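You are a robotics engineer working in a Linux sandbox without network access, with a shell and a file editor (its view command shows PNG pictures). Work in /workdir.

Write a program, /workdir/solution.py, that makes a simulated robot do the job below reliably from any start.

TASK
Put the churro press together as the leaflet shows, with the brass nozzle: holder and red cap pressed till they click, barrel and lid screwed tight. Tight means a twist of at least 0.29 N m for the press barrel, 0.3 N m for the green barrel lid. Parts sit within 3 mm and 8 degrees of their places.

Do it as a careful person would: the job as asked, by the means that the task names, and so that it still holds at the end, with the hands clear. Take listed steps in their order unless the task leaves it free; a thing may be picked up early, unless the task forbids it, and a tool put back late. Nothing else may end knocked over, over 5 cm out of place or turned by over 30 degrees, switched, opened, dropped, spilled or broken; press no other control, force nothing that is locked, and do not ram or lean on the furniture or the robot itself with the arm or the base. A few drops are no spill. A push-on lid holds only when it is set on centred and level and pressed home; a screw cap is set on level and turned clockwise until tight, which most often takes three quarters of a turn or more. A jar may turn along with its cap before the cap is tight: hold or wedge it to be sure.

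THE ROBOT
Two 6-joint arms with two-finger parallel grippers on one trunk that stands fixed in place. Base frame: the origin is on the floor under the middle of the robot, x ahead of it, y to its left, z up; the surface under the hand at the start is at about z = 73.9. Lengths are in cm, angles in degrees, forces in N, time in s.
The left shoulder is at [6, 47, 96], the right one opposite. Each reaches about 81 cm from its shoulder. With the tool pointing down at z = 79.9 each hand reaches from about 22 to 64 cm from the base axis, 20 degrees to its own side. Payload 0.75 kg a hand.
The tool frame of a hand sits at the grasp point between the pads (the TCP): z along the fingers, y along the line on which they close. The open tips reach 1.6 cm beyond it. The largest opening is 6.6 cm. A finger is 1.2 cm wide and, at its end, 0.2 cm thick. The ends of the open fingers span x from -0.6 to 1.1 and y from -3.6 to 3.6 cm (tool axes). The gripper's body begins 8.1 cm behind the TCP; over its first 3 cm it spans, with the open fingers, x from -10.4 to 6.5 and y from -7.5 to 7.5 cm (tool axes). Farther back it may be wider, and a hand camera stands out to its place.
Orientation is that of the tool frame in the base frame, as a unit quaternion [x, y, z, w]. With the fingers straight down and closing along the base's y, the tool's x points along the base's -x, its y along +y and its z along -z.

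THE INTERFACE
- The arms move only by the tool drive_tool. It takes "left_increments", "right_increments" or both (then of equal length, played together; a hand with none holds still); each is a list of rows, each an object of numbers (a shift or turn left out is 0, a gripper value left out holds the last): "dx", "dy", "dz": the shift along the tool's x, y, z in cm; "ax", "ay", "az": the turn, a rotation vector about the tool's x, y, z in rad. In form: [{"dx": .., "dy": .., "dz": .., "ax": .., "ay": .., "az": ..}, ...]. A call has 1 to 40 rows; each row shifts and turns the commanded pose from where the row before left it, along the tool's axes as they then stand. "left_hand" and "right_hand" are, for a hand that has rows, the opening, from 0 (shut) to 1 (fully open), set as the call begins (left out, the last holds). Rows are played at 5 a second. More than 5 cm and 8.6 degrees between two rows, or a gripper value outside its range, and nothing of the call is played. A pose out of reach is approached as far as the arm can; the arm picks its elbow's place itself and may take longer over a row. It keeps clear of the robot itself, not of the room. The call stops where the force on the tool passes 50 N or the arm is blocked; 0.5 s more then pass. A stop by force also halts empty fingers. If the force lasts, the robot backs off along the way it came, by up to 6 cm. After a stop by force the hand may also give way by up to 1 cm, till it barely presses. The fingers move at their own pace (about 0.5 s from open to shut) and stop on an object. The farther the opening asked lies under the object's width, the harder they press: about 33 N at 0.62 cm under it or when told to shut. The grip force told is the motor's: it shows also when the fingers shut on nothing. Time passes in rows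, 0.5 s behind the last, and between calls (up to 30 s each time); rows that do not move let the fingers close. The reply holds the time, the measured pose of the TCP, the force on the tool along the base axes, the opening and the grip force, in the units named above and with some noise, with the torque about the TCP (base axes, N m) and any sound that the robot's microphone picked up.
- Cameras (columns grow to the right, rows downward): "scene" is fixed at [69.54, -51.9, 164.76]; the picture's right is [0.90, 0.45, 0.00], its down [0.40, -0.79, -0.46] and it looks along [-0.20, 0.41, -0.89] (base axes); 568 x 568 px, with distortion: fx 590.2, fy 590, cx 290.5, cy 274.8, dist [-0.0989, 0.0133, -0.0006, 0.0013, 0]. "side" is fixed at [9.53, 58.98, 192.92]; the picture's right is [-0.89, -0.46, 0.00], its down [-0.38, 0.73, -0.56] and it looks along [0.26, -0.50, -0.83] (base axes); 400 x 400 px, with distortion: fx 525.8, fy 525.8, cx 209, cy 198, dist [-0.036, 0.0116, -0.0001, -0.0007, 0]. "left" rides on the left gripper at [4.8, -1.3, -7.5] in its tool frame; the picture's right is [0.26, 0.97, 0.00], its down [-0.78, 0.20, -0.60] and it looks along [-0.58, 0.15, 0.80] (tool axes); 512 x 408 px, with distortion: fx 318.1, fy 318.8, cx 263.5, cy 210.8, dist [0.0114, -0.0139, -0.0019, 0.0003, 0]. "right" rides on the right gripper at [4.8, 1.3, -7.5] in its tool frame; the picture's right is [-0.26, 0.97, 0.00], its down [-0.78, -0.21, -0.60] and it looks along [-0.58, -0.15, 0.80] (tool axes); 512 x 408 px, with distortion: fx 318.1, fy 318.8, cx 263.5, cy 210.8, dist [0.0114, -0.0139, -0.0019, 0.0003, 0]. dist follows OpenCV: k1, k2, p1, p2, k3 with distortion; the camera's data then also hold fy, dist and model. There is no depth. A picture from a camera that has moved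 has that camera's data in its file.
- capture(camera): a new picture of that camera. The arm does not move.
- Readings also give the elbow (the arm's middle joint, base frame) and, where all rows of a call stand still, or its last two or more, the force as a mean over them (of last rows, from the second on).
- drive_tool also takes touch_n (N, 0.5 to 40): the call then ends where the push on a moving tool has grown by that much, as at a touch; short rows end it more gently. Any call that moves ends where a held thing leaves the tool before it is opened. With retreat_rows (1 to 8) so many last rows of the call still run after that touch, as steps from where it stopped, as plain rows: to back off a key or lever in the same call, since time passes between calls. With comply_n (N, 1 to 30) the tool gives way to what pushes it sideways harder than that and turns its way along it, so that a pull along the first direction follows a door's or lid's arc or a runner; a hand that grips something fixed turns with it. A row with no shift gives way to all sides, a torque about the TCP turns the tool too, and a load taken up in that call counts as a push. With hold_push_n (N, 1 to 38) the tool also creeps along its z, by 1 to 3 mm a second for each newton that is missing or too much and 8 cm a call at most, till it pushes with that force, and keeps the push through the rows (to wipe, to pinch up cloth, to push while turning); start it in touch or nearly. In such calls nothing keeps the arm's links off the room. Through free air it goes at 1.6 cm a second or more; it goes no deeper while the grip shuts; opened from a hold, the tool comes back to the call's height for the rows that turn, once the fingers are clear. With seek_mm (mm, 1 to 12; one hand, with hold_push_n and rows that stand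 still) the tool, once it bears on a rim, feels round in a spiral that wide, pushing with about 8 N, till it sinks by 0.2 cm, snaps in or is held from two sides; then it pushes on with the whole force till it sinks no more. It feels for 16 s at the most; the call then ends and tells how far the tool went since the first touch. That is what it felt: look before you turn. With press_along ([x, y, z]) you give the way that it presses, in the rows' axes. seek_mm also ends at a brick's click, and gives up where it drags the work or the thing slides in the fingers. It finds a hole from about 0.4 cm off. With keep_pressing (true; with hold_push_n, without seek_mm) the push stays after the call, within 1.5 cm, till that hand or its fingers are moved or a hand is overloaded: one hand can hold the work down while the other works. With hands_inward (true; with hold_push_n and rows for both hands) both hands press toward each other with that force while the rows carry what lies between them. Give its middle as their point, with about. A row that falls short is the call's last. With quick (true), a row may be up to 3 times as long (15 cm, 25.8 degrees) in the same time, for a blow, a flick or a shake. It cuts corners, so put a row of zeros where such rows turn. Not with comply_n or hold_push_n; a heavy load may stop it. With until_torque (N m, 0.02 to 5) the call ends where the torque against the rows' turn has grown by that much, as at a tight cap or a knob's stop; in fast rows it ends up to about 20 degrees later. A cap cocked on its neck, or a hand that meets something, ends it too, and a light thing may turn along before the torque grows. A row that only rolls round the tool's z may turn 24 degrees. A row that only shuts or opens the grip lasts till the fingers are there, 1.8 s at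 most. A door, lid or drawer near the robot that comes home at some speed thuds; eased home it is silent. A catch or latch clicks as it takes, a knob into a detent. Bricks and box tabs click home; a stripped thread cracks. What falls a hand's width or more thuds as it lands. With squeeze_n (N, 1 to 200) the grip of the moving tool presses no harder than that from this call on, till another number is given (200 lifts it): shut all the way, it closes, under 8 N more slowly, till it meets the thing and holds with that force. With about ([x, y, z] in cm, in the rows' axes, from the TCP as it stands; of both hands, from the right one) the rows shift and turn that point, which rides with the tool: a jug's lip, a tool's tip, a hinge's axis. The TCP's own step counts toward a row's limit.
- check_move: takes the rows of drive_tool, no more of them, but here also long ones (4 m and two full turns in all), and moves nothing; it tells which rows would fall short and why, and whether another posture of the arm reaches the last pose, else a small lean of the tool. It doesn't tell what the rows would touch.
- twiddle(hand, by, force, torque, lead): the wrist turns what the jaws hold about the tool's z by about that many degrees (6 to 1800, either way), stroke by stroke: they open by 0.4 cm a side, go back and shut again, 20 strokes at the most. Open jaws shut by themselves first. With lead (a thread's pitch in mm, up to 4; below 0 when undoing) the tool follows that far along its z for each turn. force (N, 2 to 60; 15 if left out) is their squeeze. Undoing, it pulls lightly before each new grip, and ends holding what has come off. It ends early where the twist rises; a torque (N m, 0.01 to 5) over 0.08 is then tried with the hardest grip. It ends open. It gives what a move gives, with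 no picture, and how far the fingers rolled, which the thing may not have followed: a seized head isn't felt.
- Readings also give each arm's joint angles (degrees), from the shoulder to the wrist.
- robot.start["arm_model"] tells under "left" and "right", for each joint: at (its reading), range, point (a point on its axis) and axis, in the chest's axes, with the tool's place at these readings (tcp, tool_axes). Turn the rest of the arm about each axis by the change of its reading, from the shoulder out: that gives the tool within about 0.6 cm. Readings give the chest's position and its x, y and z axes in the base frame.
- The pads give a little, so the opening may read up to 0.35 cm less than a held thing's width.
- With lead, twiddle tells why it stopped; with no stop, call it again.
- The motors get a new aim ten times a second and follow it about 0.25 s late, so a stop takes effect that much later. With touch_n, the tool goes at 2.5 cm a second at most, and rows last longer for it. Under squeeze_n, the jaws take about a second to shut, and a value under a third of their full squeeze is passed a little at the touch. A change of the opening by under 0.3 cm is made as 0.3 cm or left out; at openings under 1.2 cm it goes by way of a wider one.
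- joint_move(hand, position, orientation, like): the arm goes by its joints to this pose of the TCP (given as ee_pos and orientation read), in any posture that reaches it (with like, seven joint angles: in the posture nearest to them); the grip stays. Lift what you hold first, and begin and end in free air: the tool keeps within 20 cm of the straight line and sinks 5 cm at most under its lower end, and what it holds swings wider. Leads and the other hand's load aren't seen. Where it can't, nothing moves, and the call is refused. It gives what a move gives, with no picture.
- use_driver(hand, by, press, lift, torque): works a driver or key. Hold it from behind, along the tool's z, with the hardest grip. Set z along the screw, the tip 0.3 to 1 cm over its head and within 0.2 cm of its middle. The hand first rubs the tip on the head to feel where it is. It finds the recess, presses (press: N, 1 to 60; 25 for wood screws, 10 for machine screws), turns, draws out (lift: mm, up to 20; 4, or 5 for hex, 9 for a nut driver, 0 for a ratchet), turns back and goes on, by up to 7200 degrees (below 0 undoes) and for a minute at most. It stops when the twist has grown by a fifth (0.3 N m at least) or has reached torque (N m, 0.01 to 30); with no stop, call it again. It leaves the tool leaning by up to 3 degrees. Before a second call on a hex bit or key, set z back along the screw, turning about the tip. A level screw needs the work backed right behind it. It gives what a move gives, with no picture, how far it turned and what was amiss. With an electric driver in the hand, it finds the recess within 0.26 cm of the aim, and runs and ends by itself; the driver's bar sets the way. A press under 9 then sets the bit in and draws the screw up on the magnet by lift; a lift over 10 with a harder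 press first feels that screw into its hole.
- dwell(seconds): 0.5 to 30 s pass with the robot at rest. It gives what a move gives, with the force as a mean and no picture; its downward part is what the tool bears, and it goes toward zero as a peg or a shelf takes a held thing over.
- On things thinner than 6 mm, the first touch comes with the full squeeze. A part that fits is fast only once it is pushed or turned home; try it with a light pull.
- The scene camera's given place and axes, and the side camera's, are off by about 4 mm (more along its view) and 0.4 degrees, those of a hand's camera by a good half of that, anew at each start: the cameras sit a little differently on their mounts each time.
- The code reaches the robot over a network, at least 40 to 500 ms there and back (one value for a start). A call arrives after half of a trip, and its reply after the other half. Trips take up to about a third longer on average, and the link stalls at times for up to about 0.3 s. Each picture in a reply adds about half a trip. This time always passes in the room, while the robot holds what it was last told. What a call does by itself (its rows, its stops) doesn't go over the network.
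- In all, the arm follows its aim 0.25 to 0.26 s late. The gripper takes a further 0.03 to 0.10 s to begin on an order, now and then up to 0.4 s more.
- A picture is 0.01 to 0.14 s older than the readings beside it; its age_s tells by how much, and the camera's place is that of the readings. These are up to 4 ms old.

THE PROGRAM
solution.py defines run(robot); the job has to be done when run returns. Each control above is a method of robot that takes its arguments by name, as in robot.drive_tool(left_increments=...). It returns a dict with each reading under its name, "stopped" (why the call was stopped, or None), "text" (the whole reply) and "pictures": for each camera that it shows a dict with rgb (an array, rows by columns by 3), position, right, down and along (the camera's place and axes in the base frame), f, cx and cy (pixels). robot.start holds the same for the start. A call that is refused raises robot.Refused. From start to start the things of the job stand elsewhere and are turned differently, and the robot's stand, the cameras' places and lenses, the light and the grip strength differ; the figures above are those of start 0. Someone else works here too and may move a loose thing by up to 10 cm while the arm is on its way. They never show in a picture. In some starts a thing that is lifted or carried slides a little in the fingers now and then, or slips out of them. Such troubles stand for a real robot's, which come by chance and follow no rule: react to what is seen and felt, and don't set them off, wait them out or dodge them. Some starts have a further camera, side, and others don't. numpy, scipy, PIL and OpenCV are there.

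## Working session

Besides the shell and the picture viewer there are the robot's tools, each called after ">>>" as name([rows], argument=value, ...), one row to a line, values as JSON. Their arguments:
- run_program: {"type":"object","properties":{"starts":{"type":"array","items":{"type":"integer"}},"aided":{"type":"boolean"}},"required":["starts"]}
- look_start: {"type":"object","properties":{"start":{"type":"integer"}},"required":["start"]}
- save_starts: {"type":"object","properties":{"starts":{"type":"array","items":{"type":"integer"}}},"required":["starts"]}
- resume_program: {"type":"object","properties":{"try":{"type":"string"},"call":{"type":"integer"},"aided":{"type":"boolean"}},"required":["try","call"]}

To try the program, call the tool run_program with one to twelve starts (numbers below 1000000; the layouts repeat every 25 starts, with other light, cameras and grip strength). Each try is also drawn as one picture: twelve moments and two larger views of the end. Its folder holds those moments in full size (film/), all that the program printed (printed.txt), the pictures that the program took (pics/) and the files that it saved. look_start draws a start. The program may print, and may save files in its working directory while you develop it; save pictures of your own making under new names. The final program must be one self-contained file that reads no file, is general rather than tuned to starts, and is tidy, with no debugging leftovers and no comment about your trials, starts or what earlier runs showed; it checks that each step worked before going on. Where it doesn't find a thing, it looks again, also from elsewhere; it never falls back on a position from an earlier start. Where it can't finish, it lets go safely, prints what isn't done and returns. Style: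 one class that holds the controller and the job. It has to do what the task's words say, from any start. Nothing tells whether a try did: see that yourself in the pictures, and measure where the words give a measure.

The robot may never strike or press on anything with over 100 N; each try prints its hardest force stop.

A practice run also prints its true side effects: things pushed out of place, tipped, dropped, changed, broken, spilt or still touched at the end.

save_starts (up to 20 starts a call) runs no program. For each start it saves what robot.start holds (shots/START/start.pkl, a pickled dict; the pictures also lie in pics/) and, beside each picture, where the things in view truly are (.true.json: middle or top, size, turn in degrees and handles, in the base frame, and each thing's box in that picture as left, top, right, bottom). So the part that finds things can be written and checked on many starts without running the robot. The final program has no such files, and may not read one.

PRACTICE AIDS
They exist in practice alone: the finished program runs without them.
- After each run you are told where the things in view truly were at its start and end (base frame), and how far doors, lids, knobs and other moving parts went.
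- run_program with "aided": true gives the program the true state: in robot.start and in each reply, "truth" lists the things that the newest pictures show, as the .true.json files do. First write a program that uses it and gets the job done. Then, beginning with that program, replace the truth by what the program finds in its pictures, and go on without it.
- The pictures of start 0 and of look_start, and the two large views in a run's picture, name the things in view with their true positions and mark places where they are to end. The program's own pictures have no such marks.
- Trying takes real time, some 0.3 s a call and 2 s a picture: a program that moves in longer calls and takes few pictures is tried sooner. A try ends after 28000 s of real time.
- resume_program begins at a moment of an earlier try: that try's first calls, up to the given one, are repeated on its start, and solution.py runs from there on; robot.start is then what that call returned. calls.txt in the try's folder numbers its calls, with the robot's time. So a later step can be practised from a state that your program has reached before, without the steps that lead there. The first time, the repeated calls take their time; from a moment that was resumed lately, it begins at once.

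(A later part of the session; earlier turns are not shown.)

```bash
cd /workdir && cat src/60_job.py
```

```text
    # ------------------------------------------------------------------ the job

    def reach_in(self, hand, tool, opening):
        """Brings the opened fingers from above to a grasp."""
        self.grip(hand, opening)
        self.move(hand, backed(tool, 2.5), speed=8)
        self.settle(hand, backed(tool, 2.5), 0.15)
        if self.advance(hand, backed(tool, 0.3)) > 0.5:
            raise Setback("something is in the fingers' way")
        self.settle(hand, tool, 0.1, along=0 * Z, tries=4)

    def draw_stand(self, tired):
        """Draws the stand by its ring toward the site, rather not with the tired hand. Tells which hand did it."""
        route = self.stand_route()
        hand, grasp = self.stand_grasp(route, tired)
        self.park(OTHER[hand])
        self.travel(hand, backed(route[0] @ grasp, 6))
        if not self.sight("stand", [self.look(hand)]):
            raise Setback("the stand isn't where it was")
        self.reach_in(hand, self.things["stand"] @ grasp, 2.6)
        if not 0.8 < self.grip(hand, 0, wait=5) < 1.7:
            raise Setback("the stand isn't gripped")
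        self.p('width', hand, self.opening(hand), route[0][:2, 3], route[-1][:2, 3])
        self.things["stand"] = self.drag(hand, np.array(route), grasp)
        self.grip(hand, 2.4)
        self.move(hand, backed(self.tool(hand), 6), speed=6)
        self.grip(hand, FULL_OPENING)
        self.reseat()
        if not self.sight("stand", [self.look(hand)], 2.5, np.arange(-30, 31, 3) * DEG):
            raise Setback("the stand hasn't come along")
        self.reseat()
        return hand

    def drag(self, hand, route, grasp):
        """Drags the gripped stand along the route, bearing some of its weight, and tells where it ends.

        An arm can pull only so hard across its own bearing. Where that isn't enough, it pulls toward its shoulder,
        for as long as there is room and the site comes nearer. The other arm then has to go on."""
        effort, force, ease, level = 4.0, 0 * Z, 1.0, self.tool(hand)[2, 3]
        for _ in range(len(route) + 20):
            tool = self.tool(hand)
            nearest = np.linalg.norm((route @ grasp - tool)[:, :2, 3], axis=1).argmin()
            stand = shifted(route[nearest], (tool - route[nearest] @ grasp)[:3, 3] * [1, 1, 0])
            miss, rest = ((route[min(nearest + ahead, len(route) - 1)] - stand)[:3, 3] for ahead in (6, len(route)))
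            arm = (tool[:3, 3] - self.shoulder[hand]) * [1, 1, 0]
            rise = tool[2, 3] - level
            ease *= 0.8 if rise > 0.35 else 1
            across, most = unit(np.cross(Z, arm)), ease * 5.5e4 / (arm @ arm + 800)
            if np.linalg.norm(rest) < 0.6 or effort > 32 or rise > 0.65:
                break
            force = effort * unit(miss)
            if abs(force @ across) > most:
                force = np.copysign(most, force @ across) * across - np.sqrt(effort ** 2 - most ** 2) * unit(arm)
                poses = [backed(shifted(tool, -unit(arm)), back) for back in (0, 6)]
                if (rest @ [-1, SIDE[hand], 0] < 0.5 or self.tightness([shifted(stand, -unit(arm))], 0.4)[0] > 0
                        or self.clearance(hand, poses, FULL_OPENING, skip=("stand", "pan")).min() < 0.5):
                    break
            twist = 0.0025 * np.cross(force, tool[:3, 3] - carry(stand, X))[2]
            goal = shifted(spun(stand @ frame(grasp[:3, 3]), twist), 0.8 * unit(force)) @ frame(0 * Z, grasp[:3, :3])
            try:
                self.follow(hand, self.line(hand, goal, 2)[-1:], free=False, force=force + min(0.3 * effort, 5) * Z)
            except Setback:
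                return stand
            gone = (self.tool(hand) - tool)[:3, 3] @ unit(force)
            self.p('drag', nearest, self.tool(hand)[:3, 3], (stand - route[nearest])[1, 3], self.T('stand')[1] / DEG, self.T('stand')[2], 'e', effort, gone, 'lag', np.linalg.norm((self.aim[hand] - self.reading(hand))[:3, 3]), (self.F(hand)[0] @ np.c_[unit(arm), across, Z]).round(), twist / DEG, self.opening(hand))
            effort = max(effort + min(3 * (0.9 - gone), 0.4 * (46 - np.linalg.norm(self.state[hand + "_force"]))), 1)
        for share in (0.5, 0):
            self.strive(hand, stand @ grasp, share * force)
        return stand

    def place_stand(self):
        """Gets the stand to the site. There each hand measures it from three sides, and the left arm's calibration is
        made to agree with the right's."""
        hands, places = [None], []
        while np.linalg.norm((self.things["stand"] - self.stand_site())[:2, 3]) > 3 and not self.on_press("holder"):
            if len(hands) > 12:
                raise Setback("the stand doesn't get to its site")
            hands.append(self.draw_stand(hands[-1]))
        for hand in ("right", "left"):
            if not self.sight("stand", self.views_of(hand, carry(self.things["stand"], 6 * Z), 20 + 14 * self.on_press("barrel"))):
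                raise Setback("the stand isn't where it should be")
            places.append(self.things["stand"][:3, 3])
        self.error["left"][12:15] += places[0] - places[1]
        self.things["stand"] = frame(places[0], rotation(Z * yaw_of(self.things["stand"])))
        self.reseat()

    def take(self, name, plan, ways):
        """Looks at a part's place from above and at the part from near, plans anew, and picks it up."""
        hand, before = plan.hand, self.things[name]
        near = backed(before @ plan.grasp, 6.5)
        above = self.within_reach(hand, shifted(near, Z * max(self.table + 19 - near[2, 3], 0)))
        self.park(OTHER[hand])
        self.travel(hand, near if above is None else above)
        self.check_places(hand, [name] + [other for other, _ in self.scene(name, before)])
        self.travel(hand, near)
        self.check_places(OTHER[hand], ["stand"])
        views = [self.look(hand)]
        if not self.sight(name, views):
            raise Setback(f"the {name} isn't where it was")
        for other, pose in self.scene(name, before):
            if "tray" in other and distance_to(self.parts[other].solids, carry(inverse(pose), before[:3, 3])) < 3:
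                self.sight(other, views, 0.6)
        plan = self.plan(name, ways, [hand]) or plan
        self.p('TAKE', name, hand, np.arccos(-plan.grasp[2, 2]) / DEG, plan.opening, plan.cost)
        if angle_between((self.things[name] @ plan.grasp)[:3, 0], self.tool(hand)[:3, 0]) > 8 * DEG:
            self.travel(hand, backed(self.things[name] @ plan.grasp, 6.5))
            self.sight(name, views + [self.look(hand)])
        tool = self.things[name] @ plan.grasp
        self.reach_in(hand, tool, plan.opening)
        x, _, z = self.miss(hand, tool) @ tool[:3, :3]
        self.shut_on(hand, name)
        self.p('width', self.opening(hand), self.state[hand + '_grip_force'], self.miss(hand, tool))
        self.held[hand] = SimpleNamespace(name=name, pose=shifted(inverse(plan.grasp), [x, 0, z]))
        del self.things[name]
        self.move(hand, shifted(tool, plan.lift), speed=4)
        self.check_load(hand)

    def shut_on(self, hand, name):
        if abs(self.grip(hand, 0, wait=6) + 0.1 - STEPS[name].width) > 0.25:
            raise Setback(f"the fingers shut to {self.opening(hand):.2f} cm on the {name}")

    def check_load(self, hand):
        """Finds how the part sits in the fingers: about as before, unless a pose to which it has slid fits clearly better."""
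        load, view = self.held[hand], self.look(hand)
        pose, axes, spin = view.tool @ load.pose, view.tool[:3, :3], 0.03 * (self.parts[load.name].turns > 1)
        scene = self.scene(load.name, pose)
        found = self.home_in(load.name, pose, [view], (0.3, 0.1, 0), [0.3, 0.08, 0.03, 0.01, 0.03, spin], scene, axes=axes)
        pivots = [frame([0.3, 0, 1], rotation(Y * swing)) @ frame([-0.3, 0, -1]) for swing in np.arange(-12, 13, 4) * DEG]
        slid = max((self.home_in(load.name, view.tool @ pivot @ load.pose, [view], (0.7, 0, 1.2),
                                 [0.3, 0.08, 0.3, 0.01, 0.05, spin], scene, axes=axes) for pivot in pivots), key=lambda fit: fit.score)
        self.pload(view, load, found, slid)  # dev
        load.pose = inverse(view.tool) @ (slid if slid.score > found.score + 0.07 else found).pose
        return view

    def bring(self, hand, ways):
        """Carries the held part to just over where the easiest of the ways begins, and tells that way."""
        load = self.held[hand]
        strain, way = self.best_way(hand, load.name, inverse(load.pose), ways)
        if np.isinf(strain):
            raise Setback(f"the {hand} hand can't bring the {load.name} there")
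        self.travel(hand, shifted(way[0], Z * max(self.table + 11 - way[0][2, 3], 0.5)) @ inverse(load.pose))
        return way

    def let_go(self, hand):
        """Opens the fingers and draws them back."""
        load, tool = self.held[hand], self.tool(hand)
        self.strive(hand, tool)
        self.grip(hand, self.opening(hand) + 0.85)
        if load:
            self.things[load.name], self.held[hand] = tool @ load.pose, None
        self.move(hand, backed(tool, 2), speed=3)
        self.grip(hand, FULL_OPENING, wait=1)
        self.move(hand, self.within_reach(hand, backed(tool, 6.5)), speed=6)

    def set_down(self, hand, ways):
        """Puts the held part down on the table."""
        way = self.bring(hand, ways)
        self.check_load(hand)
        over, down = np.array(way) @ inverse(self.held[hand].pose)
        self.move(hand, over, speed=8)
        self.advance(hand, shifted(down, -0.15 * Z))
        self.let_go(hand)

    def slide_in(self, hand, way):
        """Brings the pan in under the ring, lowers it between the rails and pushes it to the stop."""
        *leading, seat = way
        self.check_load(hand)
        for pose in leading:
            self.move(hand, pose @ inverse(self.held[hand].pose), speed=5)
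            self.settle(hand, pose @ inverse(self.held[hand].pose), 0.1)
        self.lower(hand, seat @ frame(-0.5 * X))
        self.advance(hand, shifted(self.tool(hand), 0.8 * seat[:3, 0]))

    def line_up(self, hand):
        """Sees the load and the press under it in one picture. Tells how far the press shows beside where it was."""
        name, view = STEPS[self.held[hand].name].on, self.check_load(hand)
        pose = self.things[name]
        found = self.fit(name, pose, [view], [0.15, 0.15, 0.02, 0.002, 0.002, 0.02 * (name == "stand")], self.scene(name, pose))
        self.p('lineup', found.score, found.count, (found.pose - pose)[:2, 3])
        return (found.pose - pose)[:3, 3] * [1, 1, 0] * (found.score > 0.45 and found.count > 25)

    def lower(self, hand, rest):
        """Lowers the load into the press. Where it is held up, it is lifted a little and tried beside that place."""
        load, step = self.held[hand], STEPS[self.held[hand].name]
        height = step.entry - step.rest
        rings = [radius * heading(2 * np.pi * k * stride / count)
                 for radius, count, stride in ((0, 2, 1), (0.14, 5, 2), (0.28, 7, 3)) for k in range(count)]
        for aside in rings:
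            goal = shifted(rest, self.line_up(hand) + aside) @ inverse(load.pose)
            over = shifted(goal, (height + 0.35) * Z)
            self.move(hand, over, speed=3)
            self.settle(hand, over, 0.04, load.pose[:3, 3])
            if self.advance(hand, shifted(goal, max(height - 0.8, -0.15) * Z), 0.45) < 0.5 and height > 0.65:
                self.advance(hand, shifted(goal, -0.15 * Z))
            height = -self.miss(hand, goal)[2]
            self.look(hand)  # dev
            self.p('lower', height, *self.bel(hand), self.F(hand)[0], self.rel(load.name))
            if height < 0.28:
                return
            self.move(hand, shifted(goal, (height + 0.7) * Z), speed=3)
        raise Setback(f"the {load.name} doesn't go in")

    def from_above(self, point, leans=(0,)):
        """The hand, and its pose, that best reach down to a point on the press, leaning outward if they must."""
        options = []
        for lean, hand in itertools.product(np.array(leans) * DEG, ("right", "left")):
            x, y, _ = point - self.shoulder[hand]
            pose = frame(point, tool_axes(np.arctan2(y, x), lean))
            options.append((min(self.leeway(hand, backed(pose, 6)), 4 * DEG), hand, pose))
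        return max(options, key=lambda option: option[0])[1:]

    def press(self, name):
        """Presses on a part's top with the fingertips, ever harder, till it clicks."""
        hand, home = self.from_above(carry(self.seat(name), self.parts[name].height * Z), (0, 5, 10, 15))
        home, clicks = home @ frame([-0.4, 0, -1.6]), self.clicks
        self.park(OTHER[hand])
        self.travel(hand, backed(home, 4))
        self.grip(hand, 3.5 if name == "holder" else 0)
        self.check_places(OTHER[hand], ["stand"])
        self.move(hand, backed(home, 1.8), speed=6)
        self.settle(hand, backed(home, 1.8))
        self.advance(hand, home, 0.7)
        for push in range(4, 64, 4):
            self.strive(hand, home, -push * Z)
            if self.clicks > clicks or np.linalg.norm(self.state[hand + "_force"]) > 44:
                break
        self.p('push', hand, push, self.miss(hand, home), *self.F(hand))
        self.strive(hand, self.tool(hand))
        self.move(hand, backed(home, 4), speed=6)
        self.grip(hand, FULL_OPENING)
        if self.clicks == clicks:
            raise Setback(f"the {name} doesn't click")
        return hand

    @staticmethod
    def stroke_ends(twists):
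        """Whether the twists so far show that the part is firm, that the fingers slip, or that the press turns along."""
        slips = twists.max() > TIGHT and twists[-1] < twists.max() - 0.13
        return twists[-1] > FIRM or slips or (twists > 1.5 * TIGHT).sum() >= 4 or (twists > TIGHT).sum() >= 10

    def screw(self, name):
        """Turns a part clockwise, stroke by stroke, till it is tight. The steps are short, and shorter once the twist
        rises, since fingers that slip round a tight part lever it over."""
        (hand, middle), peaks = self.from_above(carry(self.seat(name), (10.4 if name == "barrel" else 1.5) * Z)), []

        def rolled(degrees, drop=0.0):
            return spun(middle, degrees * DEG - self.posture(hand, middle)[5]) @ frame([-0.3, 0, drop])

        self.park(OTHER[hand])
        self.travel(hand, backed(rolled(-100), 6))
        self.check_places(OTHER[hand], ["stand"])
        self.reach_in(hand, rolled(-100), FULL_OPENING)
        while max(peaks, default=0) < FIRM - 0.15 and sum(peak > TIGHT for peak in peaks) < 3 and len(peaks) < 10:
            self.move(hand, rolled(0), rolled(-158))
            idle, twists = [], [0.0]
            for angle in (-152, -149, -146):
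                self.move(hand, rolled(angle))
                idle.append(self.state[hand + "_moment"][2])
            self.settle(hand, rolled(angle))
            self.shut_on(hand, name)
            while angle < 145 and not self.stroke_ends(np.array(twists)):
                angle += 2.5 if twists[-1] > 0.11 or len(twists) < 3 else 12
                self.move(hand, rolled(angle, 0.25), speed=2, free=False)
                twists.append(self.state[hand + "_moment"][2] - np.mean(idle))
            self.look(hand)  # dev
            self.p('stroke', np.mean(idle), len(twists), np.array(twists[-12:]), self.miss(hand, rolled(angle)), self.rel(name), self.T('stand')[1] / DEG)
            peaks.append(max(twists))
            self.strive(hand, self.tool(hand))
            self.grip(hand, FULL_OPENING)
        self.move(hand, backed(self.tool(hand), 6), speed=6)
        if max(peaks) < 1.3 * TIGHT:
            raise Setback(f"the {name} doesn't get tight")
        stand = self.things["stand"]
        self.sight("stand", [self.look(OTHER[hand])], 1.0, np.arange(-45, 11, 3) * DEG)
        self.p('standturn', yaw_of(stand) / DEG, yaw_of(self.things["stand"]) / DEG, self.T('stand')[1] / DEG + 90)
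        self.things["stand"] = frame([*self.things["stand"][:2, 3], stand[2, 3]], rotation(Z * yaw_of(self.things["stand"])))
        return hand

    def on_press(self, name):
        """Whether a part was last seen or left over the stand's ring."""
        return name in self.things and np.linalg.norm((self.things[name] - self.things.get("stand", frame()))[:2, 3]) < 4

    def inspect(self, hand, name):
        """Looks at a part on the press, and takes down where it is."""
        seat = self.things[name] = self.seat(name)
        part = self.parts[name]
        views = self.views_of(hand, carry(seat, part.height * Z), 24 if name == "pan" else 15)
        doubt = [0.3, 0.3, 0.3, 0.02, 0.02, 0.05 * (part.turns > 1)]
        found = self.home_in(name, shifted(seat, 0.5 * Z), views, (0.6, 0.6, 0.8), doubt, self.scene(name, seat))
        miss = carry(found.pose, part.height * Z) - carry(seat, part.height * Z)
        self.p('inspect', name, len(views), found.score, found.merit, miss, found.pose[:2, 2] / DEG, self.rel(name))
        if not self.borne_out(name, found):
            del self.things[name]
            raise Setback(f"the {name} isn't on the press")
        self.things[name] = shifted(seat, miss * [1, 1, miss[2] > 0.25])
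        if name in ("lid", "disc"):
            self.things["plunger"] = shifted(self.things["plunger"], (self.things[name] - self.things["plunger"])[:3, 3] * [1, 1, 0])
            self.sight("plunger", views, 0.3)

    def sits(self, name, above=0.0):
        """Whether a part is in its place, or at most so far over it."""
        miss = (self.things[name] - self.seat(name))[:3, 3]
        return np.linalg.norm(miss[:2]) < (0.3 if name == "pan" else 0.8) and miss[2] < above + 0.33

    def put_in(self, name):
        """Fetches a part and puts it in its place. Where no hand can do that at one go, it is first laid aside."""
        ways = self.ways_in(name)
        plan = self.plan(name, ways)
        if not plan:
            aside = self.ways_aside(name)
            plan = aside and self.plan(name, aside)
            if plan:
                self.take(name, plan, aside)
                self.set_down(plan.hand, aside)
                self.find_again(name, carry(self.things.pop(name), self.parts[name].middle)[:2])
                plan = self.plan(name, ways)
        if not plan:
            raise Setback(f"no hand can take the {name}")
        under_ring = name == "pan" and self.on_press(name)
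        self.take(name, plan, ways)
        way = ways[0][1:] if under_ring else self.bring(plan.hand, ways)
        self.check_places(OTHER[plan.hand], ["stand"])
        if name == "pan":
            self.slide_in(plan.hand, way)
        else:
            self.lower(plan.hand, way[-1])
        self.let_go(plan.hand)
        return plan.hand

    def assemble(self, name):
        """One step of the leaflet."""
        if not self.sits(name, STEPS[name].rest * (name in PRESSED + SCREWED)):
            self.clicks = 0
            self.inspect(self.put_in(name), name)
        if name in PRESSED and not (self.clicks and self.sits(name)):
            self.inspect(self.press(name), name)
        if name in SCREWED:
            self.inspect(self.screw(name), name)
        if not self.sits(name):
            raise Setback(f"the {name} doesn't sit in its place")

    def free_hands(self):
        """Puts down what a hand still holds, and draws the hands back from what they touch."""
        for hand, load in self.held.items():
            tool = self.tool(hand)
            if load and self.grip(hand, 0) > 0.6 * STEPS[load.name].width:
                seat = (self.seat(load.name) - tool @ load.pose)[:3, 3]
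                if np.linalg.norm(seat[:2]) < 9 and seat[2] + STEPS[load.name].entry > -3.5:
                    clear = shifted(tool, (seat[2] + STEPS[load.name].entry + 1) * Z)
                    self.move(hand, clear, shifted(clear, (seat[1] + 10 * SIDE[hand]) * Y * (load.name == "pan")), speed=4)
                self.check_load(hand)
                self.set_down(hand, self.ways_aside(load.name))
            elif load or self.clearance(hand, [tool], self.opening(hand)).min() < 2:
                self.let_go(hand)
            self.grip(hand, FULL_OPENING)

    def get_bearings(self, name):
        """Finds all that is loose, places and measures the stand, and looks at the part if it was left on the press."""
        self.free_hands()
        fitted = self.done + [name] * int(self.on_press(name))
        self.find_things([thing for thing, part in self.parts.items() if part.colour and thing not in fitted])
        if name in fitted:
            self.things[name] = self.seat(name)
        self.place_stand()
        if name in fitted:
            self.inspect(self.nearer_hand(self.things["stand"][1, 3]), name)

    def persist(self, name):
        """Does a step. After a setback it gets its bearings anew and tries again."""
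        self.doubted = []
        for attempt in range(TRIES):
            try:
                if attempt or not self.done:
                    self.get_bearings(name)
                self.checkpoint(name)  # dev
                return self.assemble(name)
            except Setback as setback:
                print(f"Setback with the {name}: {setback}.")
                self.p('SETBACK', setback)
                self.checkpoint()  # dev
        raise Setback(f"the {name} failed {TRIES} times")

    def withdraw(self):
        """Lets go and takes both hands clear, as far as that can be done."""
        with contextlib.suppress(Setback):
            self.free_hands()
        for hand in HANDS:
            with contextlib.suppress(Setback):
                if self.held[hand]:
                    self.advance(hand, shifted(self.tool(hand), (self.table - self.tool(hand)[2, 3]) * Z))
                    self.let_go(hand)
                self.park(hand)

    def run(self):
        try:
            for name in STEPS:
                if name in self.done: continue  # dev
                self.persist(name)
                self.done.append(name)
        except Setback as setback:
            print(f"Not done: {', '.join(name for name in STEPS if name not in self.done)}; {setback}.")
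        self.withdraw()
```

```bash
cd /workdir && cat src/40_fit.py src/45_find.py
```

```text
    # ------------------------------------------------------------------ fitting shapes to pictures

    def develop(self, view):
        """Adds to a view where the fingers leave it clear, its colour gradients as a tensor in units of its grain,
        its edges as blurred waves of their direction, and its chroma."""
        tone = cv2.GaussianBlur(np.sqrt(view.rgb / np.float32(255)), (0, 0), 0.7)
        dx, dy = cv2.Scharr(tone, -1, 1, 0), cv2.Scharr(tone, -1, 0, 1)
        tensor = np.dstack([(dx * dx).sum(2), (dx * dy).sum(2), (dy * dy).sum(2)])
        view.clear = np.zeros(tone.shape[:2], np.uint8)
        view.clear[4:-4, 4:-4] = 1
        for corners in finger_corners(view.opening):
            hull = cv2.convexHull(self.project(view, carry(view.tool, corners)).astype(np.int32))
            cv2.fillConvexPoly(view.clear, hull, 0)
        grain = np.percentile((tensor[..., 0] + tensor[..., 2])[view.clear > 0], 30)
        view.tensor = tensor = tensor / np.float32(0.05 + 4 * grain)
        cos, sin = tensor[..., 0] - tensor[..., 2], 2 * tensor[..., 1]
        power, angle = np.hypot(cos, sin), np.arctan2(sin, cos) / 2
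        pixels, across = np.indices(power.shape)[::-1].transpose(1, 2, 0), np.dstack([np.cos(angle), np.sin(angle)])
        beside = [cv2.remap(power, (pixels + way * across).astype(np.float32), None, cv2.INTER_LINEAR) for way in (1, -1)]
        thin = (power >= np.maximum(*beside)) * view.clear * power / (power + 2)
        waves = [cv2.GaussianBlur(thin * wave(n * angle), (0, 0), 1.8) * 4.5 for n in (2, 4) for wave in (np.cos, np.sin)]
        view.waves = np.dstack(waves) / np.maximum(cv2.GaussianBlur(thin, (0, 0), 1.8) * 4.5, 1)[..., None]
        logs = np.log(cv2.blur(view.rgb, (3, 3)) + np.float32(8))
        view.chroma = logs[..., ::2] - logs[..., 1:2]

    @staticmethod
    def at_pixels(picture, pixels):
        """The picture's values at the pixels, or zero outside it."""
        pixels = pixels.astype(np.float32)
        return cv2.remap(picture, pixels, None, cv2.INTER_NEAREST) if pixels.ndim == 3 \
            else cv2.remap(picture, pixels[None], None, cv2.INTER_NEAREST)[0]

    @staticmethod
    def outline(part, eye):
        """The pieces of edge that stand out when a part is seen from this place in its frame."""
        sight = eye - part.edges[:, :3]
        one, two = (sight * part.edges[:, 6:9]).sum(1) > 0, (sight * part.edges[:, 9:12]).sum(1) > 0
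        return part.edges[(one != two) | (one & (part.edges[:, 12] > 0))]

    def hidden(self, points, eye, scene):
        """Which points the things of the scene, pairs of a name and a pose, hide from the eye."""
        hidden = np.zeros(len(points), bool)
        for name, pose in scene:
            local, solids = carry(inverse(pose), points), self.parts[name].solids
            way, gone, left = unit(carry(inverse(pose), eye) - local), np.full(len(points), 0.15), np.flatnonzero(~hidden)
            while len(left):
                gap = distance_to(solids, local[left] + way[left] * gone[left, None])
                hidden[left[gap < -0.04]] = True
                gone[left] += np.maximum(gap, 0.15)
                left = left[(gap >= -0.04) & (gone[left] < np.minimum(np.linalg.norm(eye - points[left], axis=1), 25))]
        return hidden

    def evidence(self, name, pose, view, scene, reach):
        """For each piece of edge in sight: the picture's edges across it, within reach in pixels, how far it moves
        across when the part is shifted or turned about its middle, and how much it counts."""
        part, eye = self.parts[name], view.camera[:3, 3]
        edges = self.outline(part, carry(inverse(pose), eye))
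        points, tangents = carry(pose, edges[:, :3]), edges[:, 3:6] @ pose[:3, :3].T
        seen = self.at_pixels(view.clear, self.project(view, points)) > 0
        seen[seen] = ~self.hidden(points[seen], eye, [(name, pose), *scene])
        if seen.sum() < 8:
            return None
        points, pixels = points[seen], self.project(view, points[seen])
        along = (self.project(view, points + 0.01 * tangents[seen]) - pixels) * 100
        across = unit(along) @ [[0, 1], [-1, 0]]
        shift = np.stack([((self.project(view, points + 0.01 * axis) - pixels) * across).sum(1) * 100 for axis in (X, Y, Z)], 1)
        spots = pixels[:, None] + across[:, None] * np.arange(-reach, reach + 0.1, 0.5)[:, None]
        tensor = cv2.remap(view.tensor, spots.astype(np.float32), None, cv2.INTER_CUBIC)
        u, v = across[:, :1], across[:, 1:]
        power = np.maximum(tensor[..., 0] * u * u + 2 * tensor[..., 1] * u * v + tensor[..., 2] * v * v, 0)
        peak = (power > np.roll(power, 1, 1)) & (power >= np.roll(power, -1, 1)) & (self.at_pixels(view.clear, spots) > 0)
        aligned = np.clip(power / (np.abs(tensor[..., 0] + tensor[..., 2]) + 1e-6), 0, 1) ** 8
        return SimpleNamespace(
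            pixels=pixels, peaks=(peak * aligned * power / (power + 1))[:, 1:-1],
            slopes=np.c_[shift, np.cross(points - carry(pose, part.middle), shift)],
            weight=np.linalg.norm(along, axis=1) / np.linalg.norm(shift, axis=1))

    def fit(self, name, pose, views, doubt, scene=(), axes=np.eye(3)):
        """Fits a part's edges to the views. Its pose is known within doubt: three shifts and three turns, in these axes.

        The result tells the pose, the share of the edges that the pictures bear out, and how many were in sight."""
        middle, moved, spread = self.parts[name].middle, np.zeros(6), np.kron(np.eye(2), axes) / np.maximum(doubt, 1e-5)
        prior = spread @ spread.T
        for blurs in ((2.0, 1.5, 1.2), (1.2, 1.0, 0.8), (0.8, 0.7, 0.7)):
            reach = int(4 * blurs[0]) + 1
            found = [e for e in (self.evidence(name, pose, view, scene, reach) for view in views) if e]
            if not found:
                return SimpleNamespace(pose=pose, score=0.0, count=0)
            peaks, slopes, weight = (np.concatenate([getattr(e, key) for e in found]) for key in ("peaks", "slopes", "weight"))
            offsets, step = np.arange(-reach, reach + 0.1, 0.5)[1:-1], np.zeros(6)
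            for blur in np.repeat(blurs, 3):
                pull = peaks * np.exp(-0.5 * ((offsets - (slopes @ step)[:, None]) / blur) ** 2)
                support = pull.sum(1)
                trust = weight * support / (support + 0.15) / (2 * blur) ** 2
                normal = slopes.T @ (slopes * trust[:, None]) + prior
                step = np.linalg.solve(normal, slopes.T @ (trust * (pull @ offsets) / (support + 1e-9)) - prior @ moved)
            centre, turn = carry(pose, middle), rotation(step[3:])
            pose, moved = frame(centre + step[:3] - turn @ centre, turn) @ pose, moved + step
        borne_out = (peaks * np.exp(-0.5 * ((offsets - (slopes @ step)[:, None]) / 1.2) ** 2)).max(1)
        return SimpleNamespace(pose=pose, score=borne_out @ weight / weight.sum(), count=len(weight))

    def match(self, name, pose, shifts, views, scene=None, pieces=90):
        """How well a part's edges, and how well its colour, agree with the views at each of these shifts from the pose."""
        part, sums = self.parts[name], np.zeros((4, len(shifts)))
        colour_range = np.float32([0.25, 0.35 + 0.8 * part.colour[0] ** 4])
        for view in views:
            eye, basis = view.camera[:3, 3], (view.camera[:3, :3] @ view.lens.T).astype(np.float32)
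            spots = carry(pose, part.spots)
            if not self.at_pixels(view.clear, self.project(view, spots + few(shifts, 5)[:, None])).any():
                continue
            edges = few(self.outline(part, carry(inverse(pose), eye)), pieces)
            if scene is not None:
                edges = edges[~self.hidden(carry(pose, edges[:, :3]), eye, [(name, pose), *scene])]
            points, tangents = carry(pose, edges[:, :3]), edges[:, 3:6] @ pose[:3, :3].T
            along = self.project(view, points + 0.01 * tangents) - self.project(view, points)
            angle = np.arctan2(along[:, 0], -along[:, 1])
            local = (np.vstack([spots, points]) - eye).astype(np.float32) @ basis + (shifts.astype(np.float32) @ basis)[:, None]
            pixels = local[..., :2] / np.maximum(local[..., 2:], 0.5)
            clear, count = self.at_pixels(view.clear, pixels), len(spots)
            off = (self.at_pixels(view.chroma, pixels[:, :count]) - np.float32(part.colour)) / colour_range
            sums[2] += (clear[:, :count] / (1 + off[..., 0] ** 4 + off[..., 1] ** 4)).sum(1)
            sums[3] += clear[:, :count].sum(1)
            if len(points):
                waves = np.stack([wave(n * angle) for n in (2, 4) for wave in (np.cos, np.sin)], 1).astype(np.float32)
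                sums[0] += self.at_pixels(view.waves, pixels[:, count:]).reshape(len(shifts), -1) @ waves.ravel() / 2
                sums[1] += clear[:, count:].sum(1)
        return sums[0] / (sums[1] + 0.5 * pieces), sums[2] / (sums[3] + 6)

    # ------------------------------------------------------------------ finding things

    def resting(self, name, tilt):
        """A part's poses at each heading when it rests, so tilted, with its middle over the origin."""
        part, poses = self.parts[name], []
        count = part.turns if tilt in (0, 180) else 32
        for yaw in np.arange(count) * 2 * np.pi / count:
            axes = rotation(Z * yaw) @ rotation(Y * tilt * DEG)
            poses.append(frame(-(axes @ part.middle) * [1, 1, 0] - Z * (part.edges[:, :3] @ axes[2]).min(), axes))
        return poses

    def home_in(self, name, pose, views, span, doubt, scene=(), turns=(0,), axes=np.eye(3)):
        """Searches within a span along each of the axes, and at these turns about the vertical, then fits the part."""
        centre = carry(pose, self.parts[name].middle)
        pitch = min((np.linalg.norm(view.camera[:3, 3] - centre) for view in views), default=40) / 150
        shifts = grid(*[np.linspace(-s, s, 2 * min(round(s / pitch), 45) + 1) for s in span]) @ axes.T
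        best = []
        for turn in turns:
            turned = frame(centre - rotation(Z * turn) @ centre, rotation(Z * turn)) @ pose
            edges, colour = self.match(name, turned, shifts, views, scene, pieces=150)
            merit = edges * (0.3 + colour)
            best.append((merit.max(), shifted(turned, shifts[merit.argmax()])))
        found = self.fit(name, max(best, key=lambda pair: pair[0])[1], views, doubt, scene, axes)
        found.edges, found.colour = (value[0] for value in self.match(name, found.pose, np.zeros((1, 3)), views, scene))
        found.merit = found.edges * (0.3 + found.colour)
        return found

    def crowds(self, name, pose):
        """Whether the part would lie deep in another thing there."""
        spots = carry(pose, self.parts[name].spots)
        return any(np.mean(distance_to(self.parts[other].solids, carry(inverse(place), spots)) < 0.15) > 0.3
                   for other, place in self.things.items() if other != name and "tray" not in other + name)

    def search(self, name, views, tilt, low, high):
        """The best fit of a part, resting at this tilt, anywhere between two corners of the table."""
        part, poses, hits, fits = self.parts[name], self.resting(name, tilt), [], []
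        pitch, height = (1.0, 0.0) if part.size > 10 else (0.5, 0.75 * TRAY_FLOOR)
        tile = grid(*[np.arange(-7.5, 8) * pitch] * 2, [0])
        rough = poses[:1] if part.size < 5 and tilt in (0, 180) else poses
        for centre in grid(*[np.arange(a, b, 16 * pitch) + 8 * pitch for a, b in zip(low, high)], [self.table + height]):
            near = self.best_views(views, centre + tile, 5)
            for pose in rough:
                edges, colour = self.match(name, shifted(pose, centre), tile, near, pieces=60)
                merit = edges * (0.3 + colour)
                hits.append((merit.max(), shifted(pose, centre + tile[merit.argmax()])))
        hits = [hit for hit in sorted(hits, key=lambda hit: -hit[0])[:60] if not self.crowds(name, hit[1])]
        turns = np.linspace(-np.pi, np.pi, 2 * len(poses) // len(rough) + 1) / len(rough) if len(poses) > 1 else (0,)
        doubt = [0.3, 0.3, 0.3, *[0.03 if tilt else 0.005] * 2, 0.05 * (len(poses) > 1)]
        least = 0.5 * hits[0][0] if hits else 0
        while hits and len(fits) < 6 and hits[0][0] >= least:
            pose = hits[0][1]
            near = self.best_views(views, carry(pose, part.spots), 8)
            fits.append(self.home_in(name, pose, near, (pitch, pitch, height), doubt, self.scene(name, pose), turns))
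            hits = [hit for hit in hits if np.linalg.norm(carry(hit[1], part.spots) - carry(pose, part.spots), axis=1).max() > 3]
        return max(fits, key=lambda found: found.merit, default=None)

    def best_views(self, views, points, count):
        """The views that show most of these points, and from nearest."""
        worth = [self.at_pixels(view.clear, self.project(view, points)).mean()
                 / np.linalg.norm(view.camera[:3, 3] - points.mean(0)) for view in views]
        return [views[i] for i in np.argsort(worth)[::-1][:count] if worth[i] > 0]

    def find_leaflet(self):
        """The leaflet is the steep plane that holds most of the features high over the table."""
        points = self.cloud - self.table * Z
        points = points[(points[:, 2] > 3) & (points[:, 2] < 28) & (points[:, 0] > 58) & (points[:, 0] < 90)]
        basis, dice = np.c_[np.ones(len(points)), points[:, 1:]], np.random.default_rng(0)
        trios = [dice.choice(len(points), 3, replace=False) for _ in range(200 if len(points) > 3 else 0)]
        on_plane = max((np.abs(basis @ np.linalg.lstsq(basis[trio], points[trio, 0], rcond=None)[0] - points[:, 0]) < 0.3
                        for trio in trios), key=np.sum, default=np.zeros(1))
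        if on_plane.sum() >= 15:
            x, slant, lean = np.linalg.lstsq(basis[on_plane], points[on_plane, 0], rcond=None)[0]
            y = np.percentile(points[on_plane, 1], (1, 99)).mean()
            axes = rotation(-Z * np.arctan(slant)) @ rotation(Y * np.arctan(lean))
            self.things["leaflet"] = frame([x + slant * y, y, self.table], axes)

    def scene(self, name, pose):
        """The things, resting or held, that may hide a part at this pose."""
        loads = [(load.name, self.tool(hand) @ load.pose) for hand, load in self.held.items() if load]
        return [(other, place) for other, place in [*self.things.items(), *loads] if other != name and self.parts[other].colour
                and np.linalg.norm((carry(place, self.parts[other].middle) - pose[:3, 3])[:2]) < self.parts[other].size + 12]

    def borne_out(self, name, found):
        """Whether a fit is too good for chance. Long straight edges fit by chance more easily."""
        return found.score > (0.45 if self.parts[name].size > 7.5 else 0.34)

    def sight(self, name, views, span=1.0, turns=(0,)):
        """Updates the pose of a thing from views of its place. Tells whether it is still there."""
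        part, pose = self.parts[name], self.things[name]
        tilt = 0.04 if name == "nozzle" or abs(pose[2, 2]) < 0.7 else 0.004
        doubt = [0.5, 0.5, 0.15, tilt, tilt, 0.05 * (part.turns > 1 or abs(pose[2, 2]) < 0.7)]
        found = self.home_in(name, pose, views, (span, span, 0), doubt, self.scene(name, pose), turns)
        self.p('sight', name, found.score, found.edges, found.colour, (found.pose - pose)[:3, 3], self.off(name, found.pose))
        there = self.borne_out(name, found) and found.colour > 0.12
        if there:
            self.things[name] = found.pose
        return there

    def check_places(self, hand, names):
        """Makes sure that nobody has moved these things, as far as the hand sees them. Each is doubted once a step."""
        view = self.look(hand)
        for name in (name for name in names if name not in self.done + self.doubted):
            pose = self.things[name]
            found = self.fit(name, pose, [view], [0.3, 0.3, 0.1, 0.004, 0.004, 0.01], self.scene(name, pose))
            self.p('place', name, found.score, found.count)
            if found.count > 60 and not self.borne_out(name, found):
                self.doubted.append(name)
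                raise Setback(f"the {name} isn't where it was")

    def find(self, name, views, low, high, tilts):
        """Searches the views for a thing between two corners of the table. Tells whether it is there."""
        fits = [self.search(name, views, tilt, low, high) for tilt in tilts]
        found = max(filter(None, fits), key=lambda fit: fit.merit * fit.score * (3 + fit.pose[2, 2]), default=None)
        self.p('find', name, *[np.array([f.merit, f.score]) for f in fits if f], self.off(name, found and found.pose))
        if found and found.merit > 0.18 and self.borne_out(name, found):
            self.things[name] = found.pose
        return name in self.things

    def tilts(self, name):
        """The tilts, in degrees, at which a thing can rest."""
        return [0, *filter(None, [self.parts[name].lying])]

    def find_things(self, names):
        """Surveys the table and finds these things: near where they were, or on their tray's side of the stand, else
        anywhere in new views."""
        views, before, missing = self.survey(), {name: self.things.pop(name, None) for name in names}, {}
        self.things["platform"] = frame(self.table * Z)
        self.find_leaflet()
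        for name, pose in before.items():
            side = 0 if name == "stand" else 1 if name in ("left_tray", "pan", "seal", "nozzle", "steel_nozzle") else -1
            place = np.array([51, self.things.get("stand", frame(6 * Y))[1, 3] + 24 * side])
            place = place if pose is None else carry(pose, self.parts[name].middle)[:2]
            if not self.find(name, views, place - [16, 20], place + [16, 20], self.tilts(name)):
                missing[name] = place
        self.reseat()
        for name, place in missing.items():
            self.find_again(name, place)

    def find_again(self, name, place):
        """Looks for a thing in new views, round a place and then all over the table, and makes sure of it from near."""
        views = []
        for places in (np.array([place]), grid((28, 52), (-42, -14, 14, 42))):
            for x, y in places:
                views += self.views_of(self.nearer_hand(y), np.array([x, y, self.table]), 36, ((-50, 5), (0, 15), (50, 5)))
            if self.find(name, views, places.min(0) - 15, places.max(0) + 15, self.tilts(name)):
                middle = carry(self.things[name], self.parts[name].middle)
                self.reseat()
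                if self.sight(name, self.views_of(self.nearer_hand(middle[1]), middle, 24) or views):
                    return
                del self.things[name]
        if name in STEPS or name == "stand":
            raise Setback(f"the {name} isn't to be found")

    def nearer_hand(self, y):
        """The hand that looks at things on this side of the table."""
        hand = "left" if y > 0 else "right"
        return OTHER[hand] if self.held[hand] else hand
```

```bash
cd /workdir && cat src/12_shapes.py src/14_parts.py; cat dev/devtail.py dev/full.py; cat log.sh
```

```text
# ---------------------------------------------------------------------- shapes

def solid(profile, hidden=(), centre=(0, 0), half=(0, 0)):
    """A profile of (radius, height) points, counter-clockwise, swept round a rectangle or, by default, an axis.

    The hidden points close the profile, but aren't looked for in pictures. The solid holds a raster of the
    distance to its surface, and pieces of edge: their places, directions, two faces' normals, and sharpness.
    """
    outline = np.array(list(profile) + list(hidden), float)
    low, high = np.array([0, outline[:, 1].min()]) - 1, outline.max(0) + 1
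    filled = np.zeros(np.ceil((high - low) / 0.02).astype(int)[::-1], np.uint8)
    mirrored = np.where((outline == 0) & [True, False], -1, outline)
    cv2.fillPoly(filled, [np.round((mirrored - low) / 0.02).astype(np.int32)], 1)
    raster = 0.02 * (cv2.distanceTransform(1 - filled, cv2.DIST_L2, 5) - cv2.distanceTransform(filled, cv2.DIST_L2, 5))

    pitch = max(0.22, 0.03 * np.hypot(*half))
    steps = int(np.ceil(outline[:, 0].max() * np.pi / 2 / pitch))
    sides = unit(np.roll(outline, -1, 0) - outline) @ [[0, -1], [1, 0]]
    rows = []

    def piece(base, angle, point, direction, one, two):
        place = np.r_[centre + base, point[1]] + point[0] * heading(angle)
        rows.append(np.r_[place, direction, one, two, one @ two < 0.85])

    def normal(side, angle):
        return sides[side, 0] * heading(angle) + sides[side, 1] * Z

    corners = np.array([(1, 1), (-1, 1), (-1, -1), (1, -1)]) * half
    for quarter, i in itertools.product(range(4), range(len(profile))):
        start, corner, before = quarter * np.pi / 2, corners[quarter], corners[quarter - 1]
        straight, bent = int(np.linalg.norm(corner - before) / pitch), round(outline[i, 0] * np.pi / 2 / pitch)
        stations = [(before + (corner - before) * (k + 0.5) / straight, start) for k in range(straight)]
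        stations += [(corner, start + np.pi / 2 * (k + 0.5) / bent) for k in range(bent)]
        for base, angle in stations if outline[i, 0] > 0 else ():
            piece(base, angle, outline[i], heading(angle + np.pi / 2), normal(i - 1, angle), normal(i, angle))
        if i + 1 < len(profile) and sides[i, 0] > 0.3:
            run, facet = outline[i + 1] - outline[i], np.pi / 2 / steps
            count = round(np.linalg.norm(run) / pitch)
            for k, j in itertools.product(range(steps), range(count)):
                angle = start + (k + 0.5) * facet
                piece(corner, angle, outline[i] + run * (j + 0.5) / count, unit(run[0] * heading(angle) + run[1] * Z),
                      normal(i, angle - facet / 2), normal(i, angle + facet / 2))
    return SimpleNamespace(centre=np.array(centre, float), half=np.array(half, float), low=low, high=high,
                           raster=raster, edges=np.array(rows).reshape(-1, 13))


def box(x, y, z, seen=True):
    """A box between the given bounds."""
    upper, lower = [(0.1, z[0]), (0.1, z[1])], [(0, z[1]), (0, z[0])]
    return solid(*((upper, lower) if seen else ((), upper + lower)), centre=(np.mean(x), np.mean(y)),
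                 half=(np.ptp(x) / 2 - 0.1, np.ptp(y) / 2 - 0.1))


def distance_to(solids, points):
    """The signed distance of points from the solids, in their frame."""
    distance = np.full(points.shape[:-1], np.inf)
    for s in solids:
        flat = np.maximum(np.abs(points[..., :2] - s.centre) - s.half, 0)
        radius, height = np.hypot(flat[..., 0], flat[..., 1]), points[..., 2]
        r, z = np.minimum(radius, s.high[0] - 0.04), np.clip(height, s.low[1], s.high[1] - 0.04)
        near = s.raster[((z - s.low[1]) / 0.02 + 0.5).astype(int), ((r - s.low[0]) / 0.02 + 0.5).astype(int)]
        beyond = np.hypot(radius - r, height - z)
        distance = np.minimum(distance, near + np.where(beyond > 0, np.hypot(beyond + 0.7, 0.7) - 0.99, 0))
    return distance


def shape(*solids, colour=None, above=-np.inf, turns=1, lying=None):
    """A thing made of solids. Its colour, log(R/G) and log(B/G), shows above some height; turns tells how many
    headings of it look different in a search; lying is the tilt, in degrees, at which it lies on its side."""
    edges = np.vstack([s.edges[distance_to([o for o in solids if o is not s], s.edges[:, :3]) > -0.05] for s in solids])
    inside = (edges[:, :3] - 0.2 * unit(edges[:, 6:9] + edges[:, 9:12]))[edges[:, 2] > above]
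    middle = (edges[:, :3].min(0) + edges[:, :3].max(0)) / 2
    return SimpleNamespace(solids=solids, edges=edges, spots=few(inside, 24), middle=middle, colour=colour, turns=turns,
                           lying=lying, height=2 * middle[2], size=np.linalg.norm(edges[:, :3] - middle, axis=1).max())


def few(rows, count):
    """At most so many of the rows, picked evenly."""
    return rows if len(rows) <= count else rows[(np.arange(count) * 0.618034 % 1 * len(rows)).astype(int)]


def grid(*spans):
    return np.stack(np.meshgrid(*spans, indexing="ij"), -1).reshape(-1, len(spans))


def press_parts():
    """The things on the table. Each frame lies in the thing's underside, the stand's on the axis of its ring."""
    red, green, blue, steel = (0.95, -0.4), (-0.3, -0.3), (-0.22, 0.12), (0.07, -0.17)
    nozzle = solid([(0.8, 0), (1.1, 1), (1.1, 3.85), (1.8, 3.85), (1.8, 4.7), (1.2, 4.7)], [(1.2, 4.3), (0, 4.3), (0, 0)])

    def tray(length):
        return solid([(1, 0), (1, 1.2)], [(0.5, 1.2), (0.5, TRAY_FLOOR), (0, TRAY_FLOOR), (0, 0)], half=(10, length / 2 - 1))

    return dict(
        stand=shape(
            solid([(1.7, 0.4), (1.7, 1.45), (1.5, 1.62)], [(0, 1.62), (0, 0.4)], (1.02, 0), (6.8, 5.3)),
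            solid([(3.73, 6.65), (3.73, 8.7), (2.48, 8.7), (2.48, 6.65)]),
            box((-6.2, 4.6), (4.58, 5.3), (1.6, 2.35)), box((-6.2, 4.6), (-5.3, -4.58), (1.6, 2.35)),
            box((4.1, 4.6), (-4.7, 4.7), (1.6, 2.35)),
            box((5.2, 8.3), (-1.8, 1.8), (1.5, 7.8), seen=False), box((3.3, 6), (-1.6, 1.6), (6.6, 7.8), seen=False),
            colour=green, turns=48),
        left_tray=shape(tray(27), box((-6, 8), (-9.5, -3.5), (0.5, 4.6)), colour=blue, turns=72),
        right_tray=shape(tray(29), colour=blue, turns=72),
        pan=shape(
            solid([(0.8, 0.05), (0.8, 1.5), (0.62, 1.5)], [(0.62, 0.2), (0, 0.2), (0, 0)], (0, 0), (4.2, 3.7)),
            box((-8.6, -5.15), (-1, 1), (0.35, 2.72)), colour=steel, turns=40),
        barrel=shape(
            solid([(2.5, 0), (2.83, 0), (2.83, 2.3), (2.45, 2.7), (2.45, 11.5), (2.15, 11.5)], [(2.15, 2.3), (2.5, 2.3)]),
            colour=steel, lying=92.5),
        lid=shape(
            solid([(2.5, 0), (2.87, 0), (2.87, 1.4), (2.6, 1.7), (1.1, 1.7), (1.1, 2.1), (0.67, 2.1)], [(0.67, 1.3), (2.5, 1.3)]),
            colour=green),
        disc=shape(solid([(2.55, 0), (2.8, 0.3), (2.8, 1.2), (2.4, 1.55), (0.45, 1.6)], [(0.45, 0)]), colour=(0.3, -0.25)),
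        seal=shape(solid([(2.35, 0), (2.35, 0.9), (1.9, 0.9), (1.9, 0)]), colour=red),
        cap=shape(solid([(1.1, 0), (1.1, 1.0), (0.9, 1.4), (0.5, 1.6)], [(0, 1.6), (0, 1), (0.4, 1), (0.4, 0)]),
                  colour=red, lying=90),
        holder=shape(
            solid([(2.4, 0), (2.4, 3.4), (1.35, 3.4), (1.2, 3.25)], [(1.2, 0)]),
            box((-0.5, 0.5), (2.3, 3.6), (0.9, 1.7)), box((-0.5, 0.5), (-3.6, -2.3), (0.9, 1.7)),
            colour=steel, turns=24, lying=90),
        plunger=shape(
            solid([(2.05, 0), (2.05, 1.3), (0.9, 1.3), (0.6, 1.8), (0.6, 11.3), (0.4, 11.3), (0.4, 13.7)], [(0, 13.7), (0, 0)]),
            colour=steel, lying=97.6),
        steel_nozzle=shape(nozzle, colour=steel, above=4.5),
        nozzle=shape(nozzle, colour=(0.27, -0.8), above=4.5, lying=76),
        leaflet=shape(box((-0.3, 12), (-25, 25), (-5, 29))),
        platform=shape(box((-20, 17.5), (-60, 60), (0, 8.5))))


def finger_corners(opening):
    """The corners of the two fingers' hulls in the tool's frame."""
    corners = np.array([(x, y, 1.6) for x in (-0.1, 1.1) for y in (0, 0.25)]
                       + [(x, y, -5.3) for x in (-3.4, 2.6) for y in (0.4, 2.4)]) + opening / 2 * Y
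    return corners, corners * [1, -1, 1]


def hand_balls(hand, opening):
    """Rows of x, y, z and radius, in the tool's frame, that cover the fingers, the palm, the camera and the wrist."""
    fingers = np.array([(1 - s) * ((1 - t) * c[i] + t * c[i + 2]) + s * ((1 - t) * c[i + 4] + t * c[i + 6])
                        for c in finger_corners(opening) for i in (0, 1)
                        for s in np.linspace(0, 1, 8) ** 1.5 for t in (0, 0.5, 1)])
    return np.vstack([np.c_[fingers, np.zeros(len(fingers))],
                      grid([-2.2, 1.4], np.array([-1, 1]) * (opening / 2 + 1.4), [-6.7], [1.3]),
                      grid([-2.5, 0, 2.5], np.linspace(-6.5, 6.5, 7), [-9.2], [1.2]),
                      grid([-9, -7, -5], [-2, 0, 2], [-9.6, -12], [1.5]),
                      grid([0], [0], [-14, -17, -20], [4.5]), [[4.8, -1.3 * SIDE[hand], -8.3, 2.8]]])


import pickle, os, time, traceback, sys
def light(v): return SimpleNamespace(**{k:x for k,x in v.__dict__.items() if k in('hand','rgb','q','opening','read_tool','read_camera','lens','camera','tool','n','truth','tag')})
RAW=[]
class Dev(ChurroPress):
    def __init__(s, robot):
        s.ncall=0; s.saved=[]; s.logf=open('dev.txt','a'); s.truth={}
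        s.note_truth(robot.start)
        ChurroPress.__init__(s, robot)
    def note_truth(s,r):
        for t in r.get('truth',[]) or []: s.truth[t['name']]=t
    def p(s,*a):
        np.set_printoptions(precision=2,suppress=True,linewidth=200)
        print('[%d %.0fs]'%(s.ncall,s.state['t']),*[round(float(x),2) if isinstance(x,(float,np.floating)) else x for x in a],file=s.logf,flush=True)
    def call(s,name,**k):
        r=ChurroPress.call(s,name,**k); s.ncall+=1; s.note_truth(r)
        for h in HANDS:
            if h+'_increments' in k: RAW.append(dict(n=s.ncall,hand=h,aim=s.aim[h],read=s.reading(h),q=s.joints(h),F=np.r_[r[h+'_force'],r[h+'_moment']],load=s.held[h] and s.held[h].name,by=[f.name for f in traceback.extract_stack()[-7:-2]],way=sys._getframe(2).f_locals.get('way'),free=sys._getframe(2).f_locals.get('free')))
        if name!='capture':
            extra=[l for l in r['text'].split('\n') if l and not l.startswith(('t:','left_','right_','chest','left joints','right joints'))]
            if extra and not(len(extra)==1 and extra[0].startswith('stops so far')): s.p('   >>',name,{a:b for a,b in k.items() if 'increments' not in a},extra)
        return r
    def look(s,hand):
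        v=ChurroPress.look(s,hand); v.n=s.ncall; v.truth=dict(s.truth); v.tag=getattr(s,'tag',''); s.saved.append(light(v)); return v
    def checkpoint(s,name=''):
        D={k:v for k,v in s.__dict__.items() if k not in('robot','logf','saved','parts')}
        for k in('views','overview'):
            if k in D: D[k]=[light(v) for v in D[k]]
        D['matches']=[]; D['views']=[]
        pickle.dump(D,open(f'ck_{s.ncall}.pkl','wb')); s.p('CHECKPOINT',name)
    def restore(s,path):
        st=s.state; s.__dict__.update(pickle.load(open(path,'rb'))); s.state=st
    def finish(s):
        pickle.dump((RAW,{k:v for k,v in s.robot.start.items() if k!='pictures'}),open('raw.pkl','wb'))
        pickle.dump((s.saved,dict(table=s.table,error=s.error,shoulder=s.shoulder,cloud=getattr(s,'cloud',None))),open('views.pkl','wb'))
    def T(s,name):
        if not s.truth: return 0,0,0
        t=s.truth[[n for n in s.truth if name in n][0]]; return np.array(t['centre']),t['yaw']*DEG,t['tilt']
    def F(s,h): return np.array(s.state[h+'_force']),np.array(s.state[h+'_moment'])
    def move(s,h,*g,**k):
        m=s.miss(h,g[-1]); ChurroPress.move(s,h,*g,**k)
        with open('moves.txt','a') as f: print(s.ncall,h[0],m,'->',s.miss(h,g[-1]),k.get('free',True)*1,s.bias[h]/DEG,s.band[h]/DEG,file=f)
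    def rel(s,n):
        N=dict(pan='drip pan',holder='nozzle holder',nozzle='brass star nozzle',seal='red seal ring',barrel='press barrel',plunger='plunger',lid='green barrel lid',disc='wooden palm disc',cap='red end cap')
        if N[n] not in s.truth: return None
        t=s.truth[N[n]]; S=s.truth['green press stand']; R=rotation(Z*(S['yaw']+90)*DEG)
        return 'true',R.T@(np.array(t['centre'])-S['centre'])+[1+1.8*(n=='pan'),0,4.35-t['size'][2]/2],t['yaw']-S['yaw'],t['tilt']
    def off(s,n,P=0):
        N=dict(stand='green press stand',pan='drip pan',holder='nozzle holder',nozzle='brass star nozzle',seal='red seal ring',barrel='press barrel',plunger='plunger',lid='green barrel lid',disc='wooden palm disc',cap='red end cap',steel_nozzle='plain steel nozzle',left_tray='nozzle tray',right_tray='plunger tray')
        if P is None or N[n] not in s.truth: return ''
        P=s.things[n] if np.ndim(P)==0 else P; t=s.truth[N[n]]
        return 'off',carry(P,[{'stand':1,'pan':-1.8}.get(n,0),0,t['size'][2]/2])-t['centre'],'tilt',round(angle_between(P[:3,2],Z)/DEG),t['tilt']
    def pload(s,view,load,found,slid):
        f=slid if slid.score>found.score+.07 else found; new=inverse(view.tool)@f.pose
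        s.p('load',load.name,found.score,slid.score,(new-load.pose)[:3,3],rotation_vector(new[:3,:3]@load.pose[:3,:3].T)/DEG,s.off(load.name,f.pose))
    def bel(s,h):
        P=inverse(s.things['stand'])@s.tool(h)@s.held[h].pose; return 'believed',P[:3,3],P[:2,2]/DEG
def begin(d,run=None):
    s=int(os.getcwd().split('start')[-1])
    if run: d.restore(f'/workdir/runs/{run[0]:03d}_start{s}/ck_{run[1]}.pkl')
    else: d.restore(f'/workdir/runs/012_start{s}/ck_42.pkl'); d.things=pickle.load(open(f'/workdir/ck/things{s}.pkl','rb'))
def run(robot):
    d=Dev(robot)
    try: experiment(d)
    except Exception: traceback.print_exc(); d.p(traceback.format_exc())
    finally: d.finish()
def aims_at(d,run,call):
    s=int(os.getcwd().split('start')[-1]); R,_=pickle.load(open(f'/workdir/runs/{run:03d}_start{s}/raw.pkl','rb'))
    for h in HANDS: d.aim[h]=next(r['aim'] for r in R if r['hand']==h and r['n']>call)
def experiment(d): d.run()
#!/bin/sh
# log.sh [run number] : prints dev.txt compactly
r=$(ls -d /workdir/runs/${1}* | tail -1); echo $r; sed -e 's/array(//g; s/np.float64//g; s/[(),'"'"']//g; s/  */ /g; s/\[ /[/g; s/ \]/]/g' $r/dev.txt | cut -c1-${2:-200}
```

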